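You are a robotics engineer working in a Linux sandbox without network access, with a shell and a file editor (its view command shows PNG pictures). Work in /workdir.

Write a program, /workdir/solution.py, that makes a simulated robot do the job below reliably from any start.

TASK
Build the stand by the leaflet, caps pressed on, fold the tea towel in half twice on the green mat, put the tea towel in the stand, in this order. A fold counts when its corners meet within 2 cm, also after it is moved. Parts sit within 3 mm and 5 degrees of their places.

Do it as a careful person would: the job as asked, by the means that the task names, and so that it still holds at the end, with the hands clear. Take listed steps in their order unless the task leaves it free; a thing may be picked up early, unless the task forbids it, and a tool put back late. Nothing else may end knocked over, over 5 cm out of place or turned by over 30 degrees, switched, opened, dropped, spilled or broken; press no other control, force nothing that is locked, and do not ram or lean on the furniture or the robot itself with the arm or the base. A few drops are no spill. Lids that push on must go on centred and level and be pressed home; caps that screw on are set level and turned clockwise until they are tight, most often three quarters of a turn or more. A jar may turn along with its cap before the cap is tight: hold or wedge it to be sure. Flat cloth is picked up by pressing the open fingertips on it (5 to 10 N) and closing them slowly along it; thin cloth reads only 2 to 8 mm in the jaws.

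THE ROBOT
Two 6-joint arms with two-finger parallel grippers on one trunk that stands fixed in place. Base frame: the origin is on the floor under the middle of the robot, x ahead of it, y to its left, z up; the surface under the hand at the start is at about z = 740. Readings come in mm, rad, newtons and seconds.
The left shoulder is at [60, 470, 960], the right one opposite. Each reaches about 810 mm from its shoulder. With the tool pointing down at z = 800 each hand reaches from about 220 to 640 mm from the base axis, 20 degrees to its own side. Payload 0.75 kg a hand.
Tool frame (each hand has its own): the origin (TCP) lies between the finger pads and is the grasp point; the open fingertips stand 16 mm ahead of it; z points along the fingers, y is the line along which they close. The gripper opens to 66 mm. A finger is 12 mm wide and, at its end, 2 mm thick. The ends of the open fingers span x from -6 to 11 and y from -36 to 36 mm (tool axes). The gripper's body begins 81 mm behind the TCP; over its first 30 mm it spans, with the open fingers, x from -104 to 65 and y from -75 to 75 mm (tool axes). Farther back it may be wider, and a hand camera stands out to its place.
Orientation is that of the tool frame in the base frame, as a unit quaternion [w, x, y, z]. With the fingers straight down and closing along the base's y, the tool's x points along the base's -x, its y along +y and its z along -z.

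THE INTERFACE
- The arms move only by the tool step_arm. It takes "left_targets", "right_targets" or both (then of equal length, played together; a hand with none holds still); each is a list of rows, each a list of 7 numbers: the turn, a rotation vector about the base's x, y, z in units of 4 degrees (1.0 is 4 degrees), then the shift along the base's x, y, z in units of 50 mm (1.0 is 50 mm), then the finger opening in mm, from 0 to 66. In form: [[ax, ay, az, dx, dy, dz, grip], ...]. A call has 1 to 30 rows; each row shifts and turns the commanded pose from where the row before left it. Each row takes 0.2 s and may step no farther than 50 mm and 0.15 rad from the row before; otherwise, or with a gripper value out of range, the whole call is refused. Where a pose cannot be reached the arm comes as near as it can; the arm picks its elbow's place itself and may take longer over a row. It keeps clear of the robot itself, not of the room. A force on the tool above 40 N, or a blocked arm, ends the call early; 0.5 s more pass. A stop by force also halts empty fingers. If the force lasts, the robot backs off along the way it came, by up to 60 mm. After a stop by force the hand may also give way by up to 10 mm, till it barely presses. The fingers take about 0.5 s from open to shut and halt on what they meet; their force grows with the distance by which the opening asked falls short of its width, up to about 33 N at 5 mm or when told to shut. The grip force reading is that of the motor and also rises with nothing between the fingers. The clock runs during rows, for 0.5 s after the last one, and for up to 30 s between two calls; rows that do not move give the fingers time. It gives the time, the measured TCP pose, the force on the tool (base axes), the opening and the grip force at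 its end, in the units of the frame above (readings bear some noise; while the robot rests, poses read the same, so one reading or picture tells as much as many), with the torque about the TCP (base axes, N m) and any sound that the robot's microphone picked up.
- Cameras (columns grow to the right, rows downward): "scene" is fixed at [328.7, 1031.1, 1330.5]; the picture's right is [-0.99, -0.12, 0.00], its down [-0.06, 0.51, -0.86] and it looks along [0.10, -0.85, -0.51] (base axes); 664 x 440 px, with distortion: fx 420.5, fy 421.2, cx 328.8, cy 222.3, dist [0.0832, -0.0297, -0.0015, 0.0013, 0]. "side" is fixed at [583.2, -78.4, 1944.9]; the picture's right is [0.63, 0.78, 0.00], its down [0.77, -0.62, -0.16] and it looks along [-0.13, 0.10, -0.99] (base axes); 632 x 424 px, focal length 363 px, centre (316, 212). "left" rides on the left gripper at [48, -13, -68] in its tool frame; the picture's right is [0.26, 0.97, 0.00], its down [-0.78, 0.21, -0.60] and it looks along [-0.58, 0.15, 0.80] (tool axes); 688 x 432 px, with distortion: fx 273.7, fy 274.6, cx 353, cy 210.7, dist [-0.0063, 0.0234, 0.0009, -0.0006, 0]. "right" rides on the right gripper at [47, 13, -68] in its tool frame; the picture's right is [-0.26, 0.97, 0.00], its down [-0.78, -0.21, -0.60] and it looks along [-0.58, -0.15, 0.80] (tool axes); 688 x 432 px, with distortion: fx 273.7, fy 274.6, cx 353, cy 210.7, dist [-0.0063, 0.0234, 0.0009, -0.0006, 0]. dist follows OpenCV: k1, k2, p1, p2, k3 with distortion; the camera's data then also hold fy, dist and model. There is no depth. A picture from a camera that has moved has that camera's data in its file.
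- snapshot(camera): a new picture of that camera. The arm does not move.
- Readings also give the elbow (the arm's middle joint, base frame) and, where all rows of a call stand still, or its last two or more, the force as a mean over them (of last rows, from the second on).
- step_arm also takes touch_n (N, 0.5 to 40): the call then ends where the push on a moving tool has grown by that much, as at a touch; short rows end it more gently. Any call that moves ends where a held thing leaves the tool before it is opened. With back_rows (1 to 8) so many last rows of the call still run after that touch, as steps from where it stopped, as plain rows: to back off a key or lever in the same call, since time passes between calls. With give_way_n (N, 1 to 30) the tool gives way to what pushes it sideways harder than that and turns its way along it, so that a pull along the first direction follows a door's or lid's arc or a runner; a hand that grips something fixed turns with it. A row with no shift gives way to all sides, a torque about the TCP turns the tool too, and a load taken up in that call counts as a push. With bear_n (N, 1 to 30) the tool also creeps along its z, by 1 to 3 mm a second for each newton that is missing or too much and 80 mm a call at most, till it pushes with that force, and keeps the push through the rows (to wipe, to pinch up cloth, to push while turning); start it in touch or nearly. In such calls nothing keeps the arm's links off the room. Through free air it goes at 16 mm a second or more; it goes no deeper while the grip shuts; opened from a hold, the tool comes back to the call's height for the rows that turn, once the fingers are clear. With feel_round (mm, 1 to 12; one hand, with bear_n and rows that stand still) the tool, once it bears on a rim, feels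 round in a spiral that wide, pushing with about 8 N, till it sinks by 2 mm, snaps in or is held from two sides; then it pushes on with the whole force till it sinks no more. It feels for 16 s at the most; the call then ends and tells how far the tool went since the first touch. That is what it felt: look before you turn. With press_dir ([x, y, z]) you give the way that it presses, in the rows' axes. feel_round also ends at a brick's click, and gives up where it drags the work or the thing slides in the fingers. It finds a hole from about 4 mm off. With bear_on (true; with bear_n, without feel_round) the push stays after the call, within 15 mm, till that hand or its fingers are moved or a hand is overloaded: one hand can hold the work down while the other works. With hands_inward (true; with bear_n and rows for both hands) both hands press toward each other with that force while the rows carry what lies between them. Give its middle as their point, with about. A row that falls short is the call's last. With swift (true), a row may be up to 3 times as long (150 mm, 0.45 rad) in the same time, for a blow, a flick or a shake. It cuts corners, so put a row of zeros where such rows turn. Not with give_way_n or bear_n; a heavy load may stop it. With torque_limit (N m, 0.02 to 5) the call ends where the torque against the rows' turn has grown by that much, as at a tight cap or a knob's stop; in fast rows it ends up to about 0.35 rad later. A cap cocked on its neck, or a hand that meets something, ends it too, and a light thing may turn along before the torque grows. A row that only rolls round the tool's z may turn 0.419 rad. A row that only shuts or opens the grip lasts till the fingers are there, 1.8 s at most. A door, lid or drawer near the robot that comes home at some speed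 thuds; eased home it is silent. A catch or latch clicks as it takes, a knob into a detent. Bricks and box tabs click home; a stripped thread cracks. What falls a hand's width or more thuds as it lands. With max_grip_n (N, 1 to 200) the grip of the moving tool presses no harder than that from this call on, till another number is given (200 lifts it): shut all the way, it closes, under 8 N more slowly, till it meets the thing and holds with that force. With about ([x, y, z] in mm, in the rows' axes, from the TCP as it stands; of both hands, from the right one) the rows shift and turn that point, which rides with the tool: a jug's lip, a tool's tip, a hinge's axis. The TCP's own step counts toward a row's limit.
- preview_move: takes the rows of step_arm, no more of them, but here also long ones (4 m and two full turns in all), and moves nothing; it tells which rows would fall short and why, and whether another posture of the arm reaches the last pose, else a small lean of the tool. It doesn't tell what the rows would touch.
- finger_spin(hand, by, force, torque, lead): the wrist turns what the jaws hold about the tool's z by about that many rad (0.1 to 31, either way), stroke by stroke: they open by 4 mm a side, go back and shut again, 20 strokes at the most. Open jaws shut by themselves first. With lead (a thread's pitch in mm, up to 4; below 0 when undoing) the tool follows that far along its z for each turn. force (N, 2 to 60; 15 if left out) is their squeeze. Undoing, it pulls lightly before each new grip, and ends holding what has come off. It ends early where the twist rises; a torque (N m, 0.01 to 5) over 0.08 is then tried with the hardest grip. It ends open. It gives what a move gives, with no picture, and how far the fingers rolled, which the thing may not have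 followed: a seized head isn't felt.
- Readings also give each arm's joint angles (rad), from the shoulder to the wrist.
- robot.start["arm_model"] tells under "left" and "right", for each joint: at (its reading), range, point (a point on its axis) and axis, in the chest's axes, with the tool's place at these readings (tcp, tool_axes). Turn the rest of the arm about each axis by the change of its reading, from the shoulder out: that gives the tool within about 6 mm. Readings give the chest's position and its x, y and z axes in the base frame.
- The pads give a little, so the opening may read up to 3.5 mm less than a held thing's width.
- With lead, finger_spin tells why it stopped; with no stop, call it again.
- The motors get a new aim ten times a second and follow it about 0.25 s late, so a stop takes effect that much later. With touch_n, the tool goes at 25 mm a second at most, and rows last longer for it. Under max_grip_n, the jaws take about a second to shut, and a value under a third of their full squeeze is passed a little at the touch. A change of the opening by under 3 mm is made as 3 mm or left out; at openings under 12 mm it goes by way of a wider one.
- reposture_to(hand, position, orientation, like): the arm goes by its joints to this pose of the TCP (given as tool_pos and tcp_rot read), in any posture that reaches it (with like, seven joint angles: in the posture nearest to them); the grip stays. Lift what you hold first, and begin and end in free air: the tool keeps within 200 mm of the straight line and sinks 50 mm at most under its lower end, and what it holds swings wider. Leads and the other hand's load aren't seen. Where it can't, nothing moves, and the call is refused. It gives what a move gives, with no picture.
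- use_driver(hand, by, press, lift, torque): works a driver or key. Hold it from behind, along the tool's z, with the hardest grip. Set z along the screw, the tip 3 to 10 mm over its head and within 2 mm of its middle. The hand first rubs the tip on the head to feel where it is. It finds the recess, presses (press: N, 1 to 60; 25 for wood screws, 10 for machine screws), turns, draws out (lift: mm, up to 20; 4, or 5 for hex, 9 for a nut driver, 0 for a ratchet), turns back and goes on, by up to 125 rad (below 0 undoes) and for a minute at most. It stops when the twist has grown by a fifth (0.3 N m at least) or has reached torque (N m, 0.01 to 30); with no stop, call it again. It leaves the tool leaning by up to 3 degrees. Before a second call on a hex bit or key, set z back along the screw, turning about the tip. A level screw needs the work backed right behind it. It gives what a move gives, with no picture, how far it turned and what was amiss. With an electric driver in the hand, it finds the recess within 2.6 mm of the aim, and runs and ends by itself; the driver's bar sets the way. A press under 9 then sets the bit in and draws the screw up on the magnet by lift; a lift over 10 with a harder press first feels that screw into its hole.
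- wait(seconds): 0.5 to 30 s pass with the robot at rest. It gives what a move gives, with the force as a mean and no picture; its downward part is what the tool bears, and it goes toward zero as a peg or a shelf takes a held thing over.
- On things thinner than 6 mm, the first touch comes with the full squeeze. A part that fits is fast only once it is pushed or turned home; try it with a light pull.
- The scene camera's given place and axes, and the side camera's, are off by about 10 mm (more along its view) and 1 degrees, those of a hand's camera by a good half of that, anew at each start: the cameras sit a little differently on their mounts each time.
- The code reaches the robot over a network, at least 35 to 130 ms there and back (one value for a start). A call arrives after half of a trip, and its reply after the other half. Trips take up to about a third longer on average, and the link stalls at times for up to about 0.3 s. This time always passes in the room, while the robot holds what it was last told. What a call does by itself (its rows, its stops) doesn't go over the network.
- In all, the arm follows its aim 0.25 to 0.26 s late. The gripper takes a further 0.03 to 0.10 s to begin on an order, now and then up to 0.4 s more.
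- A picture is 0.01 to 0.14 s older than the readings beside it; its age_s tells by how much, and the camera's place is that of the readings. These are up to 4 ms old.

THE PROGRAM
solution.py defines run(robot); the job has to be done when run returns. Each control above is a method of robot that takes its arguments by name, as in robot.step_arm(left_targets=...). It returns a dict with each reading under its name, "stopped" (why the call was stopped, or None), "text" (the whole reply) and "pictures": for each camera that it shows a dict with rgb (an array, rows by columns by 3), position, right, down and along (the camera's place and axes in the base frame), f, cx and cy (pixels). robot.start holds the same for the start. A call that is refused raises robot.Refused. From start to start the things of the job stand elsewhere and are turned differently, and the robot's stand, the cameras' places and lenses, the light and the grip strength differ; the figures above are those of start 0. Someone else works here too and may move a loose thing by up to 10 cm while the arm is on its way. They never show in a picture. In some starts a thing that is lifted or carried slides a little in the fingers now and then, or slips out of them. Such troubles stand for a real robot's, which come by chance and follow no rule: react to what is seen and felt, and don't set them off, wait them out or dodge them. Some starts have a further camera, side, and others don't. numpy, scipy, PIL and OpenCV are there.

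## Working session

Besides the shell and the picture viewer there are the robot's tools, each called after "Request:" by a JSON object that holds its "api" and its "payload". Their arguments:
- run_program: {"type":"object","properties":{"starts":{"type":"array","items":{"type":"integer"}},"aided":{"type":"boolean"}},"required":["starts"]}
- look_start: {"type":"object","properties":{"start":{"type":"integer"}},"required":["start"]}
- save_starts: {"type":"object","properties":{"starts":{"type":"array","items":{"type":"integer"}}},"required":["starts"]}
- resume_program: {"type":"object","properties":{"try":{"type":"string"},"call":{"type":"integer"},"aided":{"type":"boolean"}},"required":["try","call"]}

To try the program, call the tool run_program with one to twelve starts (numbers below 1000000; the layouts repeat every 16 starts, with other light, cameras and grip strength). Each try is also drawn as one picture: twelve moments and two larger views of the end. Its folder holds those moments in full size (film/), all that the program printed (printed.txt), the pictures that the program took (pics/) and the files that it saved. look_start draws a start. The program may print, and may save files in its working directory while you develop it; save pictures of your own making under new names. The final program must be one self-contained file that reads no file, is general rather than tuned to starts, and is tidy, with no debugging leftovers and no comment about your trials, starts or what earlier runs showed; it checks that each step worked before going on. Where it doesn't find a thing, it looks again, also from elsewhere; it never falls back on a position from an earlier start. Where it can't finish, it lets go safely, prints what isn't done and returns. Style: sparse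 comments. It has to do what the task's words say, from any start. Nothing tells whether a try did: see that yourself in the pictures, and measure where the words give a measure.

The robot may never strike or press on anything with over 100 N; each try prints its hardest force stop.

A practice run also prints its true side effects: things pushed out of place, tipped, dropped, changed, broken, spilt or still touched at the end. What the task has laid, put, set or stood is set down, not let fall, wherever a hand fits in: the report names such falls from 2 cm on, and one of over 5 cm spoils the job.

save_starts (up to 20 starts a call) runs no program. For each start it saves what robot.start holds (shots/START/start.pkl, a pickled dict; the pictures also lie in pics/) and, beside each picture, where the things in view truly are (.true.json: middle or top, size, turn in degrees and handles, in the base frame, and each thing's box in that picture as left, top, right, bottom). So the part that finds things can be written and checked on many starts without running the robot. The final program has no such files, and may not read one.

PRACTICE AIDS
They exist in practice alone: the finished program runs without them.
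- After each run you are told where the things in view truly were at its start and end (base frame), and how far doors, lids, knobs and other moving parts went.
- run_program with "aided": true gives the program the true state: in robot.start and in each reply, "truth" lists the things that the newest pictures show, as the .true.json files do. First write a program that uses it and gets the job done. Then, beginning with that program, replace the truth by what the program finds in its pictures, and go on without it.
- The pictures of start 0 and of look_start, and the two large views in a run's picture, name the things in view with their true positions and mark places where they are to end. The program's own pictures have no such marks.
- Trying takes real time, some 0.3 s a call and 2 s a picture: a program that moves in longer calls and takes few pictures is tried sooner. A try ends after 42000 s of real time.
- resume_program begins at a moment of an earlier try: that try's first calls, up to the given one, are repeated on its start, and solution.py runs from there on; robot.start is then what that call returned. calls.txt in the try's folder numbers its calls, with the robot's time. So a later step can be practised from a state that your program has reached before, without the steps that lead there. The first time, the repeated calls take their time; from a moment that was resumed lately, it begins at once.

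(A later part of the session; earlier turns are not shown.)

View /workdir/view/a.png

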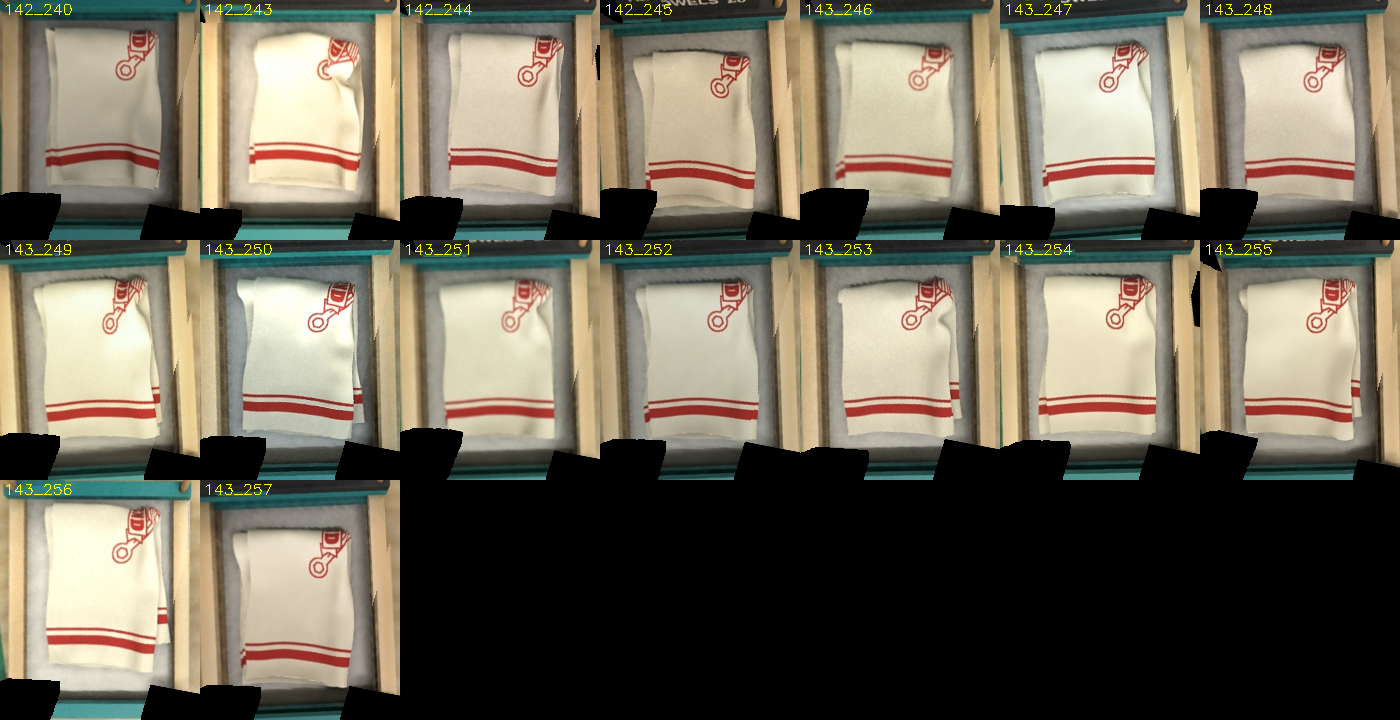

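```bash
cd /workdir && cat dev/e64.py && wc -l src/*.py && cat src/h_towel.py
```

```text
def topple(self, way):
    arm = self.right
    pose = self.measure(arm, BOARD, self.board)
    held = self.take(arm, BOARD, pose)
    self.put(arm, held, frame(pose[:3, 3] + 6 * UP, spin(self.stand[:3, 0] * rad(35 * way)) @ pose[:3, :3]), TABLE + 30, wider=40)
    self.rest(arm)
def run(robot):
    try:
        job = Job(robot)
        steps = job.steps()
        way = {252: -1, 256: -1}.get(start_number())
        if way:
            def again():
                job.troubled = True
                steps[11][1]()
            job.work(steps[:11] + [('topple', lambda: topple(job, way)), (steps[11][0], again)])
            job.work(steps[12:] + [('final', lambda: (peek(job, 'final'), None)[1])])
        else:
            job.work(steps + [('final', lambda: (peek(job, 'final'), None)[1])])
        say('END', job.calls, job.clock)
    except Exception:
        say(traceback.format_exc())
   116 src/a_geom.py
   316 src/b_arm.py
   222 src/c_shot.py
   129 src/d_fit.py
   428 src/e_find.py
   139 src/f_hand.py
   562 src/g_build.py
   479 src/h_towel.py
    44 src/i_run.py
  2435 total


# ---------------------------------------------------------------- the towel

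P = dict(aside=12, ahead=18, roll=15, outside=6, taut=7, scoop2=64, hem2=58, reach=275, low=9, across2=8, roll2=0,  #dev
         lanes=((0, -100, 10), (-20, -85, 7), (20, -85, 7)), force2=10, twist=12, rub={2: 2.0, 4: 3.5}, stop=4, switch=28, ups=(6, 9, 11), aim2=11,  #dev
         lay=((120, 238, 35, 0), (65, 208, 30, 0), (0, 183, 22, 0), (-75, 158, 12, 0), (-141, 140, 5, 0)), release=(3, 3, 0),  #dev
         stops=((-10, 110, 82, 0), (-17, 25, 80, 0.2), (-6, -52, 72, 0.55), (30, -76, 58, 0.85), (62, -76, 44, 1), (82, -70, 34, 1)))  #dev
PINCH, JOG_INSET = 48.0, 22.0
STAND_BOX = [list(itertools.product(np.linspace(-146, 146, 9), (-116, 116), (-12, 0)))]
BUILT_BOX = [list(itertools.product(np.linspace(-146, 146, 9), (-116, 116), (-12, WOOD_TOP)))]
HALF_WIDTH = 68.0


def over(arm, point, heading, pitch=0.0, roll=0.0):
    """The fingertips at point, the hand leaning as far as its reach asks for."""
    point = np.asarray(point, float)
    pose = frame(point, spin(toward(heading) * roll)) @ tip_pose(np.zeros(3), heading, pitch)
    return leaned(arm, pose, point, 0.12)


def tips(arm):
    return apply(arm.pose, TIP * UP)


class Folder(Builder):
    """Folds the towel and lays it in the stand."""

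    def cloth(self, shots):
        box = BUILT_BOX if self.built else STAND_BOX
        return ClothView([shot.without(box, self.stand) for shot in shots], self.mat)

    def look_over_mat(self):
        shots = []
        for arm in self.arms:
            spots = [np.array([x, self.mat[1, 3] + arm.side * 160, CLOTH]) for x in (310, 460, 600)]
            shots += [self.look(arm, spot, 0, 340, 12, 8, 'towel') for spot in spots]
            self.rest(arm)
        return self.cloth(shots)

    def lane(self):
        """The y at which the open towel lies on the mat, clear of the stand."""
        clear = max(apply(self.stand, STAND_BOX[0])[:, 1].max() + 222, apply(self.stand, [-DOWEL_X, DOWEL_Y, 0])[1] + 262)
        return np.clip(clear, self.mat[1, 3] + np.clip(-self.mat[1, 3], -15, 15), self.mat[1, 3] + 30)

    def square_towel(self, ahead):
        """Slides the open towel until it lies square, so far ahead of the mat's middle; returns its pose."""
        for attempt in range(3):
            towel, share = self.look_over_mat().whole(TOWEL)
            home = frame([self.mat[0, 3] + ahead, self.lane(), CLOTH])
            say('TOWEL', towel[:3, 3], float(deg(bearing(towel[:, 0]))), float(share), 'home', home[:3, 3]); peek(self, 'towel')  #dev
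            if share < 0.4:
                raise Trouble('the towel does not lie open')
            spots = {arm: np.array([np.clip((home - towel)[0, 3], -60, 45), arm.side * 145, 0]) for arm in self.arms}
            if attempt == 2 or max(norm(apply(home, spot) - apply(towel, spot)) for spot in spots.values()) < 16:
                return towel
            self.slide([towel, shifted(towel, max(22 - self.gap_to_base(towel), 0) * self.stand[:3, 1]), home], spots)

    def gap_to_base(self, towel):
        return apply(inverse(self.stand) @ towel, [[x, -TOWEL[1], 0] for x in (-TOWEL[0], TOWEL[0])])[:, 1].min() - 113

    def hold_down(self, arm, pose):
        self.travel(arm, raised(pose, 70), raised(pose, 21), height=CLOTH + 80, opening=8)
        self.move(arm, pose, speed=30)
        self.move_together({arm: [pose] * 3}, speed=0, push={arm: -8 * UP})

    def clear_base(self):
        """Parks the price board. A towel that reaches onto the base may cling to it, and is held down meanwhile."""
        self.survey_stand()
        clings = (np.abs(apply(inverse(self.free_towel()) @ self.stand, [0, 113, 0])[:2]) < TOWEL + 3).all()
        if clings:
            spot = at_height(apply(self.stand, [0, 225, 0]), CLOTH)
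            heading = self.left.natural_heading(spot)
            spot -= max(norm((spot - self.left.shoulder)[:2]) - 680, 0) * toward(heading)
            self.hold_down(self.left, over(self.left, spot, heading, rad(10)))
        self.park_board(24 if clings else 2)
        peek(self, 'parked')  #dev
        self.move(self.left, raised(self.left.pose, 15), speed=60)
        self.free_hands()

    def free_towel(self):
        """Frees the far corners; returns the towel's pose."""
        for _ in range(3):
            view = self.look_over_mat()
            towel, _ = view.whole(TOWEL)
            peek(self, 'towel')  #dev
            if not any(self.free_corner(arm, view, towel) for arm in self.arms):
                return towel
        raise Trouble('a corner of the towel is caught')

    def free_corner(self, arm, view, towel):
        """Pulls the far corner on the arm's side out from under the leaflet or the tray; returns whether it had to."""
        corner = towel @ frame([TOWEL[0], arm.side * TOWEL[1], 0])
        beyond, beside = view.covered(corner, arm.side)
        say('   covered', arm.side, beyond, beside)  #dev
        if beside < 22:
            return False
        if beyond > beside:
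            self.pry(arm, corner @ frame([-30, -arm.side * 20, 0]))
        x, way = (-60, [-40, 0, 0]) if beyond > beside else (70, [0, -arm.side * 75, 0])
        self.slide([towel, towel, towel @ frame(way)], {hand: np.array([x, hand.side * 160, 0]) for hand in self.arms}, 6)
        return True

    def pry(self, arm, spot):
        """Spreads the fingers: one draws the cloth at spot back along its x, the other keeps what is beyond from following."""
        point, out, widths = spot[:3, 3], spot[:3, 0], np.linspace(12, OPEN, 15)
        upright = tip_pose(np.zeros(3), handy(arm, point, bearing(spot[:, 1])))
        pose = leaned(arm, frame(point, spin(-rad(12) * spot[:3, 1])) @ upright, point, 0.2)
        apart, push = pose[:3, 1] * np.sign(pose[:3, 1] @ out), {arm: -6 * UP}
        poses = [shifted(pose, width / 2 * apart - max(width - 34, 0) * out) for width in widths]
        self.travel(arm, shifted(poses[0], -100 * pose[:3, 2]), raised(poses[0], 14), opening=widths[0])
        self.settle(arm, within=2)
        self.move(arm, poses[0], speed=30)
        self.move_together({arm: poses[:1] * 2}, speed=0, push=push)
        say('PRY', tips(arm) - apply(arm.goal, TIP * UP), float(deg(np.arccos(-pose[2, 2])))); self.shoot(arm, 'pry')  #dev
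        self.move_together({arm: poses[1:]}, speed=0, grips={arm: OPEN}, push=push)
        say('PRY', tips(arm) - apply(arm.goal, TIP * UP)); self.shoot(arm, 'pry')  #dev
        self.move(arm, shifted(arm.pose, -20 * pose[:3, 2]), shifted(poses[-1], -100 * pose[:3, 2]), speed=80)
        self.rest(arm)

    def pinch_corner(self, arm, towel):
        """Pinches up the far corner on the arm's side; returns the hand's pitch and how far the corner is ahead of it."""
        guess = towel @ frame([TOWEL[0], arm.side * TOWEL[1], 0])
        for distance, reach in ((210, 40), (280, 70)):
            shot = self.look(arm, apply(guess, [-25, -arm.side * 25, 0]), 0, distance, 13, 12, 'corner')
            corner, share = self.cloth([shot]).corner(guess, arm.side, (50, 50), reach)
            say('CORNER', arm.name, corner[:3, 3], float(deg(bearing(corner[:, 0]))), float(share))  #dev
            if share > 0.6:
                break
        if share < 0.4:
            raise Trouble('a corner of the towel is not where it was')
        heading, inward = bearing(corner[:, 0]), -arm.side * corner[:3, 1]
        end = apply(corner, [-P['ahead'], 0, 0]) + (P['aside'] + PINCH) * inward
        pitch = least_pitch(arm, end - 8 * corner[:3, 0], heading)
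        end -= 10 * pitch * corner[:3, 0]
        start = end - (PINCH / 2 - 1) * inward
        self.travel(arm, tip_pose(start + 70 * UP, heading, pitch), tip_pose(start + 9 * UP, heading, pitch), opening=PINCH)
        self.settle(arm, within=2)
        self.move(arm, tip_pose(start - 6 * UP, heading, pitch), speed=30)
        self.move_together({arm: [tip_pose(end - 6 * UP, heading, pitch)]}, speed=12, pressing=True, grips={arm: 0})
        self.jaws(arm, 0, 2)
        say('PINCH', arm.name, float(deg(pitch)), arm.opening, arm.force, (arm.pose - arm.goal)[:3, 3])  #dev
        self.move(arm, tip_pose(end + 14 * UP, heading, pitch), speed=60)
        if arm.opening < 1:
            raise Trouble(f'the {arm.name} hand missed the towel')
        return pitch, (corner[:3, 3] - end) @ towel[:3, 0] - 2 * pitch

    def fold_lengthwise(self):
        """Lifts the towel by its far corners, lays half of it toward the robot and the other half back over it."""
        towel = self.square_towel(-42)
        holds = {arm: self.pinch_corner(arm, towel) for arm in self.arms}
        span, length = norm((self.left.goal - self.right.goal)[:2, 3]), 2 * TOWEL[0] - P['ahead']
        edge = frame([np.clip(460, *self.mat[0, 3] + [-5, 25]), self.lane() - 10, CLOTH])

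        def both(*stops):
            """Each stop: where the held edge is, from where it is to end, its height and the added pitch and roll."""
            return {arm: [over(arm, apply(edge, [x - ahead, arm.side * span / 2, height]), bearing(edge[:, 0]),
                               min(pitch + rad(lean), rad(38)), arm.side * rad(roll)) for x, height, lean, roll in stops]
                    for arm, (pitch, ahead) in holds.items()}

        lift = both((135, length, 35, 0))
        self.move_together({arm: [shifted(arm.goal, [-40, 0, 120])] + lift[arm] for arm in self.arms}, speed=120)
        for _ in range(8):
            span += 8
            self.move_together(both((135, length, 35, 0)))
            reached = (tips(self.left) - tips(self.right))[1]
            if span - reached > 4:
                break
        span = reached
        say('span', span, self.left.opening, self.right.opening); peek(self, 'hang')  #dev
        self.move_together(both(*P['lay']), speed=80)
        edge = shifted(edge, [-8, 10, 0])
        stops = (-125, 105, 10, 0), (-90, 75, 25, 0), (-40, 44, 35, 0)
        corners, seen = apply(edge, [[-26, TOWEL[1], 0], [-26, -TOWEL[1], 0]]), [False, False]
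        for look in range(4):
            self.move_together(both(*stops), speed=80)
            for k, arm in enumerate(self.arms):
                corner, share = self.cloth([self.shoot(arm, 'edge')]).corner(frame(corners[k], edge[:3, :3]), arm.side, (16, 30), 14 if seen[k] else 45, 6)
                seen[k] |= share > 0.45
                corners[k] = corner[:3, 3] if share > 0.45 else corners[k] + (0 if seen[k] else 4 * look) * edge[:3, 0]
            c = peek(self, 'edge'); say('FAR edge', corners[:, :2].ravel(), seen, *([] if c is None else ['lower', (corners - c[[0, 1]])[:, :2].ravel()]))  #dev
            edge = frame(corners.mean(0), rz(bearing(corners[0] - corners[1]) - np.pi / 2))
            if look and all(seen):
                break
            stops = (-10, 28, 28, 0),
        self.strip = edge @ frame([-HALF_WIDTH, 0, 0])
        edge = edge @ frame(P['release'])
        self.move_together(both((0, 24, 5, P['roll']), (1, 8, 0, P['roll'] / 2)), speed=60)
        self.move_together(both((1, -2, 0, 0)), speed=30)
        span += 64
        self.move_together(both((1, -2, 0, 0)), speed=20, pressing=True, grips=dict.fromkeys(self.arms, PINCH))
        say('released', edge[:2, 3], float(deg(bearing(edge[:, 0]))), *[(arm.pose - arm.goal)[:3, 3] for arm in self.arms])  #dev
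        self.move_together({arm: [raised(arm.pose, 15), leaned(arm, raised(arm.goal, 130))] for arm in self.arms}, speed=80)
        peek(self, 'laid1')  #dev
        for arm in self.arms: self.look(arm, apply(edge, [-10, arm.side * 185, 0]), -0.3 * arm.side, 140, 14, 8, 'near1')  #dev
        self.free_hands()

    def slide(self, stops, spots, force=4.0):
        """Presses the fingertips on spots of the towel, {arm: spot}, and takes it, taut, through three level poses."""
        start, between, end = stops

        def poses(height, stretch, *places):
            return {arm: [over(arm, apply(place, spot + [0, arm.side * stretch, height]), 0) for place in places]
                    for arm, spot in spots.items()}

        for arm in spots:
            self.travel(arm, *poses(45, 0, start)[arm], *poses(14, 0, start)[arm], opening=0)
        self.move_together(poses(2, 0, start), speed=30)
        self.move_together(poses(2, P['taut'], start, *[blend(between, end, share) for share in np.linspace(0, 1, 5)]),
                           speed=50, push=dict.fromkeys(spots, -force * UP))
        say('   slide', *[tips(arm) - apply(end, spot) for arm, spot in spots.items()], float(norm(tips(self.left) - tips(self.right))))  #dev
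        for arm in spots:
            arm.goal = arm.pose
        self.move_together({arm: [raised(arm.pose, 15), leaned(arm, raised(arm.pose, 70))] for arm in spots}, speed=80)
        for arm in spots:
            arm.grip = OPEN
            self.rest(arm)

    def measure_end(self, arm, guess, half=HALF_WIDTH):
        """The end of the folded towel near guess, with x pointing out of it, and half its width."""
        for _ in range(2):
            spot = apply(guess, [-15, 0, 0])
            view = self.cloth([self.look(arm, spot, arm.natural_heading(spot), 280, 14, 12, 'end')])
            found = [view.corner(guess @ frame([0, side * half, 0]), side, (45, 45), 45, 18) for side in (1, -1)]
            (first, second), share = (corner[:3, 3] for corner, _ in found), min(share for _, share in found)
            say('END', arm.name, first, second, float(norm(first - second)), float(deg(bearing(first - second))) - 90, float(share)); peek(self, 'end')  #dev
            if share > 0.5 and abs(norm(first - second) / 2 - half) < 12:
                return frame((first + second) / 2, rz(bearing(first - second) - np.pi / 2)), norm(first - second) / 2
            guess = frame((first + second) / 2, guess[:3, :3])
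        raise Trouble('an end of the towel is not where it was')

    def scoop(self, arm, edge):
< truncated lines 266-276 >
... self.travel(arm, raised(poses[0], 50), raised(poses[0], 14), opening=opening)
        self.settle(arm, within=2)
        self.move(arm, poses[0], speed=30)
        self.move_together({arm: poses[:1] * 3}, speed=0, push=push)
        say('PRESSED', tips(arm) - apply(arm.goal, TIP * UP), 'tilt', float(deg(arm.pose[2, 1]) * np.sign(arm.pose[:3, 1] @ inward)))  #dev
        self.move_together({arm: poses[1:]}, speed=0, grips={arm: half_shut}, push=push)
        for height in P['ups']:
            # The ridge's top can wedge at the upper end of the pads.
            self.move_together({arm: [tip_pose(pin - 9 * inward + height * UP, heading, pitch)] * 4}, speed=0, grips={arm: 18})
            self.move_together({arm: [shifted(arm.goal, step * inward) for step in np.linspace(1.5, 9, 6)]}, speed=0, grips={arm: 0})
            width = self.jaws(arm, 0, 2)
            say('SCOOP', float(height), np.r_[arm.opening, arm.force, tips(arm) - apply(arm.goal, TIP * UP)]); peek(self, 'scooped')  #dev
            if width < 6:
                break
        self.move(arm, raised(arm.goal, 10), speed=60)
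        if 2.2 < arm.opening < 8:
            return True
        self.move_together({arm: [raised(pose, 8) for pose in poses[::-1]]}, speed=0, grips={arm: opening})
        return False

    def fold_across(self):
        """The right hand lays the right end on the left one, which the left hand watches."""
        arm, hem = self.right, P['hem2']
        near, half = self.measure_end(arm, self.strip @ frame([0, -TOWEL[1], 0], rz(-np.pi / 2)))
        near = near @ HALF_TURN
        if not any(self.scoop(arm, near @ frame([deeper, -P['across2'], 0])) for deeper in (0, 5, 10)):
            raise Trouble('the right hand missed the towel')
        far = near @ frame([P['reach'], 0, 0])

        def path(*stops):
            """Each stop: where the held end is from the far one, its height and the hand's roll."""
            return [over(arm, apply(far, [x - hem, -P['aim2'], height]), bearing(far[:, 0]) - np.pi / 2, 0, rad(roll))
                    for x, height, roll in stops]

        self.move(arm, *path((-225, 60, 0), (-265, 110, 0), (-235, 120, 0), (-180, 140, 0), (-130, 120, 10)), speed=80)
        far, half = self.measure_end(self.left, far)
        with contextlib.suppress(Trouble):
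            corner, short, _ = self.measure_layers(self.left, far @ frame([0, -half, 0], rz(-np.pi / 2)))
            if short > 3:
                self.jog(self.left, corner, short + 5, P['rub'][2])
                self.measure_layers(self.left, corner)  #dev
                far, half = self.measure_end(self.left, far)
        say('FAR', apply(inverse(near), far[:3, 3]), float(deg(bearing(far[:, 0]) - bearing(near[:, 0]))), arm.opening)  #dev
        watch(self, self.left, apply(far, [-25, -10, 15]), bearing(-far[:, 0]) + 0.2, 250, 45)  #dev
        roll, low = P['roll2'], P['low']
        self.move(arm, *path((-60, 80, 0), (-25, 45, roll), (-6, 24, roll), (0, 14, roll)), speed=60)
        self.settle(arm, within=2, tries=3)
        peek(self, 'low')  #dev
        self.move(arm, *path((0, low, roll)), speed=30)
        rise = OPEN / 2 * abs(arm.goal[2, 1])
        self.move_together({arm: [raised(arm.goal, rise)]}, speed=4, grips={arm: OPEN})
        self.jaws(arm, OPEN, 2)
        peek(self, 'opened')  #dev
        self.move(arm, shifted(arm.pose, -15 * arm.pose[:3, 2]), leaned(arm, shifted(arm.goal, -70 * arm.goal[:3, 2])), speed=60)
        peek(self, 'left')  #dev
        self.folded = far @ frame([-FOLDED[1], 0, 0], rz(-np.pi / 2))

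    def smooth(self):
        """The right hand holds the fold down while the left one strokes the hem flat."""
        far = self.folded @ frame([0, FOLDED[1], 0], ACROSS)
        heading = bearing(far[:, 0])
        self.watcher = None  #dev
        pin = over(self.right, apply(far, [-162, 0, 5.7]), heading - np.pi / 2, 0, rad(30))
        self.hold_down(self.right, pin)
        for y, start, height in P['lanes']:
            poses = [tip_pose(apply(far, [x, y, z]), heading + np.pi, rad(35))
                     for x, z in ((-20, 60), (start, 55), (start, height + 4), (start + 15, height), (-8, height), (-8, 55))]
            self.move(self.left, *poses[:3])
            self.settle(self.left, within=2, tries=3)
            self.move(self.left, *poses[3:5], speed=40)
            say('STROKE', tips(self.left) - apply(self.left.goal, TIP * UP), tips(self.right) - apply(self.right.goal, TIP * UP))  #dev
            self.move(self.left, poses[5])
            peek(self, 'combed')  #dev
        self.move(self.left, shifted(self.left.goal, [0, 80, 60]))
        self.move(self.right, raised(self.right.pose, 15), raised(pin, 66), speed=60)
        watch(self, self.left, apply(far, [-25, -10, 15]), bearing(-far[:, 0]) + 0.2, 250, 45); peek(self, 'done'); self.watcher = None  #dev
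        self.rest(self.right)

    def match_corners(self):
        self.even_out(self.left)
        watch(self, self.left, apply(self.folded, [40, 85, 5]), -np.pi / 2 + 0.2, 180, 50); peek(self, 'jogged'); self.watcher = None  #dev
        self.rest(self.left)

    def measure_layers(self, arm, corner):
        """The open corner of the layers, and how far the top one stops short of it along its y and its x."""
        shots = [self.look(arm, apply(corner, [-15, -10, 0]), bearing(corner[:, 0]), 190, 16, 4, 'open')]
        view = StandView(shots, self.mat, self.stand) if corner[2, 3] > BASE else self.cloth(shots)
        found, share = view.corner(corner, 1, (50, 30), 40)
        corner = frame(found[:3, 3], corner[:3, :3])
        (end, short), ledge = view.shortfall(corner), view.ledge(corner)
        say('OPEN', arm.name, corner[:2, 3], float(deg(bearing(corner[:, 0]))), float(share), end, 'ledge', float(ledge), 'short', float(short)); peek(self, 'jog')  #dev
        if share < 0.35 or short > 45:
            raise Trouble('the layers of the towel do not lie on each other')
        return corner @ frame([0, end, 0]), short, ledge

    def even_out(self, arm):
        """Brings the folded towel's top layer up to the edges of those under it."""
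        guess = self.folded @ frame([*FOLDED, 0])
        stowed = guess[2, 3] > BASE
        corner, short, ledge = self.measure_layers(arm, guess)
        # Where the third layer juts out beyond the lower half, the top one belongs between them.
        jut = np.clip(apply(inverse(guess), corner[:3, 3]), 0, 7) * (not stowed)
        for allowed in (10.4, 14) if stowed else (8.5, 10):
            if ledge > allowed and not (stowed and apply(inverse(self.stand), corner[:3, 3])[1] > 76):
                self.jog(arm, corner @ frame([0, -short - 2 * JOG_INSET, 0], rz(-np.pi / 2)), ledge + 9, P['rub'][4])
                corner, short, ledge = self.measure_layers(arm, corner)
        for allowed in (5, 9, 11, 12):
            if short < max(allowed, jut[1] + 5) or stowed and apply(inverse(self.stand), corner[:3, 3])[0] < -99:
                break
            # The whole pile slides until it meets the finger that stops it.
            self.jog(arm, corner, short + (10 if stowed else 6 - 1.4 * jut[1]), P['rub'][4])
            corner, short, ledge = self.measure_layers(arm, corner)

    def drag(self, arm, poses, force, speed, **options):
        """Slides the pressing hand along poses, and then on by as much as friction has held it back."""
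        push = {arm: -force * UP}
        self.move_together({arm: poses}, speed, push=push, **options)
        for _ in range(2):
            short = at_height((poses[-1] - arm.pose)[:3, 3], 0)
            say('   drag', short)  #dev
            if 3 < norm(short) < 25:
                self.move_together({arm: [shifted(arm.goal, 0.8 * short)]}, 30, push=push, **options)

    def jog(self, arm, corner, travel, thickness):
        """Next to a corner, one finger stands beyond it along its y as a stop, and the other rubs the top layer toward that."""
        stop, heading = apply(corner, [-JOG_INSET, P['stop'], -1]), bearing(corner[:, 0])
        widths = np.linspace(10 + travel, 10, 9)
        for pitch in sorted(rad(np.arange(-20, 41, 2.5)), key=abs):
            poses = [frame(stop, spin(-corner[:3, 0] * thickness / (width + 2))) @ tip_pose(-width / 2 * corner[:3, 1], heading, pitch)
                     for width in widths]
            if min(map(arm.margin, poses)) > 0.1:
                break
        self.travel(arm, raised(poses[0], 60), raised(poses[0], 20), opening=widths[0])
        self.settle(arm, within=1.5)
        self.move(arm, poses[0], speed=30)
        self.move_together({arm: poses[:1] * 3}, speed=0, push={arm: -8 * UP})
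        self.drag(arm, poses[1:] + poses[-1:], 8, 0, grips={arm: widths[-1]})
        say('JOG', tips(arm) - apply(poses[-1], TIP * UP), float(deg(pitch)), arm.opening); self.shoot(arm, 'jog')  #dev
        arm.goal = arm.pose
        self.move_together({arm: [raised(arm.pose, 15), raised(arm.pose, 60)]}, speed=40, grips={arm: 30})

    def find_folded(self):
        """Brings the folded towel's pose up to date: x points to its open side and y to its open end."""
        shots = [self.look(self.right, self.folded[:3, 3] + [x, 0, 0], 0.3, 340, 12, 8, 'folded') for x in (-70, 70)]
        pose, share = self.cloth(shots).whole(FOLDED, bearing(self.folded[:, 0]))
        say('FOLDED', pose[:3, 3], float(deg(bearing(pose[:, 0]))), float(share), 'moved', (inverse(self.folded) @ pose)[:2, 3])  #dev
        if share < 0.4:
            raise Trouble('the folded towel was not found')
        self.folded = pose

    def steer(self, arm, spot, end):
        """Presses the open fingertips on a spot of the folded towel and takes it to another level pose."""
        start = self.folded
        turn = wrap(bearing(end[:, 0]) - bearing(start[:, 0]))
        heading = arm.natural_heading(apply(start, spot)) - 0.2
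        stops = [(apply(blend(start, end, share), spot), heading + 1.12 * share * turn) for share in np.linspace(0, 1, 5)]
        pitch = max(rad(10), *(least_pitch(arm, *stop) for stop in stops))
        poses = [tip_pose(*stop, pitch) for stop in stops]
        self.travel(arm, raised(poses[0], 70), raised(poses[0], 16), opening=OPEN)
        self.move(arm, poses[0], speed=30)
        self.move_together({arm: poses[:1] * 2}, speed=0, push={arm: -P['twist'] * UP})
        self.folded = end
        self.drag(arm, poses[1:], P['twist'], 60)
        arm.goal = arm.pose
        self.move(arm, raised(arm.pose, 15), leaned(arm, raised(arm.pose, 120)), speed=80)

    def take_closed_corner(self, arm, bite):
        """Sweeps the corner where both folds meet together from its two sides, and lifts it if the jaws hold it."""
        corner = self.folded @ frame([*-FOLDED, 0]) @ HALF_TURN
        shot = self.look(arm, apply(corner, [-25, -25, 0]), bearing(corner[:, 0]) + 0.8, 230, 13, 12, 'closed')
        corner, share = self.cloth([shot]).corner(corner, 1, (90, 70), 40, 18)
        say('CLOSED', corner[:3, 3], float(deg(bearing(-corner[:, 0]))), float(share), 'moved', apply(inverse(self.folded), corner[:3, 3])[:2] + FOLDED)  #dev
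        if share < 0.35:
            raise Trouble('the closed corner of the towel is not where it was')
        corner = corner @ frame(axes=rz(np.pi / 4))
        pose, push = tip_pose(apply(corner, [-bite, 0, 0]), bearing(corner[:, 0])), {arm: -8 * UP}
        self.travel(arm, raised(pose, 50), raised(pose, 18), opening=OPEN)
        self.settle(arm, within=1.5)
        self.move(arm, raised(pose, 2), speed=30)
        self.move_together({arm: [pose] * 3}, speed=0, push=push)
        self.move_together({arm: [pose] * 27}, speed=0, grips={arm: 0}, push=push)
        self.jaws(arm, 0, 2)
        say('SCOOP3', np.r_[arm.opening, arm.force, tips(arm) - apply(arm.goal, TIP * UP)]); peek(self, 'stow')  #dev
        self.move(arm, raised(pose, 15), speed=60)
        if arm.opening < 1:
            self.let_go(arm, OPEN)
            return False
        self.move(arm, shifted(pose, 11 * corner[:3, 0] + 80 * UP), speed=60)
        return True

    def stow(self):
        """Draws the towel by its closed corner over the left wall and round into the far right corner of the stand."""
        self.measure_stand()
        arm, ahead = self.right, bearing(self.stand[:, 0])
        way = np.pi / 2 + 0.7 * max(ahead, 0)
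        self.find_folded()
        self.steer(arm, [-20, -35, 4], frame(at_height(apply(self.stand, [3, DOWEL_Y, 0]) + 190 * toward(way), CLOTH), rz(way - rad(55))))
        peek(self, 'steered')  #dev
        if not any(self.take_closed_corner(arm, bite) for bite in (21, 25, 18, 29)):
            raise Trouble('the right hand missed the towel')
        first = heading_of(arm.goal)
        turn = wrap(ahead - np.pi / 4 - first)
        watch(self, self.left, apply(self.stand, [-10, 130, 20]), -1.2, 400, 45)  #dev
        for *stop, share in P['stops']:
            self.move(arm, tip_pose(apply(self.stand, stop), first + share * turn, rad(5)), speed=60)
            peek(self, 'stow', ())  #dev
        self.move_together({arm: [raised(arm.goal, 1)] * 8}, speed=0, grips={arm: 50})
        self.move(arm, raised(arm.goal, 110), speed=80)
        peek(self, 'stowed'); self.watcher = None; self.rest(self.left)  #dev

    def find_stowed(self):
        """Brings the pose of the towel in the stand up to date; returns its corners there, the open one first."""
        ahead = bearing(self.stand[:, 0])
        shots = [self.look(self.right, self.stand[:3, 3], ahead + turn, 330, 16, 8, 'stowed') for turn in (1.3, -0.2)]
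        self.folded, share = StandView(shots, self.mat, self.stand).whole(FOLDED, ahead + np.pi / 2)
        corners = apply(inverse(self.stand) @ self.folded, [[*FOLDED * signs, 0] for signs in itertools.product((1, -1), repeat=2)])
        say('INSIDE', (inverse(self.stand) @ self.folded)[:2, 3], float(deg(bearing(self.folded[:, 0]))), float(deg(bearing((inverse(self.stand) @ self.folded)[:, 0]))), float(share), corners[:, :2].ravel().round()); peek(self, 'tidy')  #dev
        if share < 0.3:
            raise Trouble('the towel does not lie in the stand')
        return corners[:, :2]

    def tidy(self):
        """Slides the towel clear of the walls, with room for the fingers at its open end."""
        for attempt in range(4):
            corners = self.find_stowed()
            if (np.abs(corners - [17, 0]) < np.array([110, 87]) + 6 * attempt).all():
                return
            spot = np.clip(apply(inverse(self.stand) @ self.folded, [-15, -25, 4]), [-40, -28, 0], [40, 28, 9])
            self.steer(self.right, apply(inverse(self.folded) @ self.stand, spot), self.stand @ frame([14, -8, 1], rz(rad(90))))
        raise Trouble('the towel does not lie clear of the walls')

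    def match_again(self):
        """The drag has shifted the layers."""
        self.find_stowed()
        self.even_out(self.right)
        peek(self, 'rejogged'); self.find_stowed()  #dev
        self.rest(self.right)
```

```bash
cd /workdir && python3 dev/build.py dev/devtools.py dev/e64.py
cat src/i_run.py; cat dev/e51.py
```

```text
# ---------------------------------------------------------------- the whole job

class Job(Folder):
    def steps(self):
        steps = [('calibrating the hands', self.prepare), ('clearing the base', self.clear_base), ('making room', self.make_room)]
        steps += [(f'part {count + 1} of the stand', functools.partial(self.add, count)) for count in range(len(LEAFLET))]
        steps += [(f'cap {count + 1}', functools.partial(self.add_cap, count)) for count in range(len(CAP_SEATS))]
        return steps + [('the first fold', self.fold_lengthwise), ('the second fold', self.fold_across),
                        ('smoothing the hem', self.smooth), ('matching the corners', self.match_corners),
                        ('putting the towel in the stand', self.stow), ('laying the towel flat', self.tidy),
                        ('matching the corners again', self.match_again)]

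    def make_room(self):
        self.square_towel(22)
        self.free_hands()

    def attempt(self, step):
        """Runs a step; returns what went wrong, if anything did."""
        try:
            step()
        except (Trouble, self.robot.Refused) as trouble:
            say('TROUBLE', self.calls, trouble, '|', *[f.name for f in traceback.extract_tb(trouble.__traceback__)[1:]]); peek(self, 'trouble')  #dev
            return trouble
        return None

    def work(self, steps):
        for done, (name, step) in enumerate(steps):
            for self.troubled in [False] + 5 * [True]:
                trouble = self.attempt(step)
                if trouble is None:
                    break
                self.slats, self.caps = [], []
                self.attempt(self.free_hands)
            else:
                print(f'Stopped at {name}: {trouble}. Not done: {", ".join(name for name, _ in steps[done:])}.')
                return
            checkpoint(self, name)  #dev


def run(robot):
    job = Job(robot)
    job.work(job.steps())
VARIANTS = {0: {}}
def run(robot):
    try:
        P.update(VARIANTS.get(start_number() // 16 % len(VARIANTS), {}))
        job = Job(robot)
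        steps = job.steps()
        job.work(steps[:1] + [('s', job.survey_stand)] + steps[2:3] + steps[14:-3])
    except Exception:
        say(traceback.format_exc())
```

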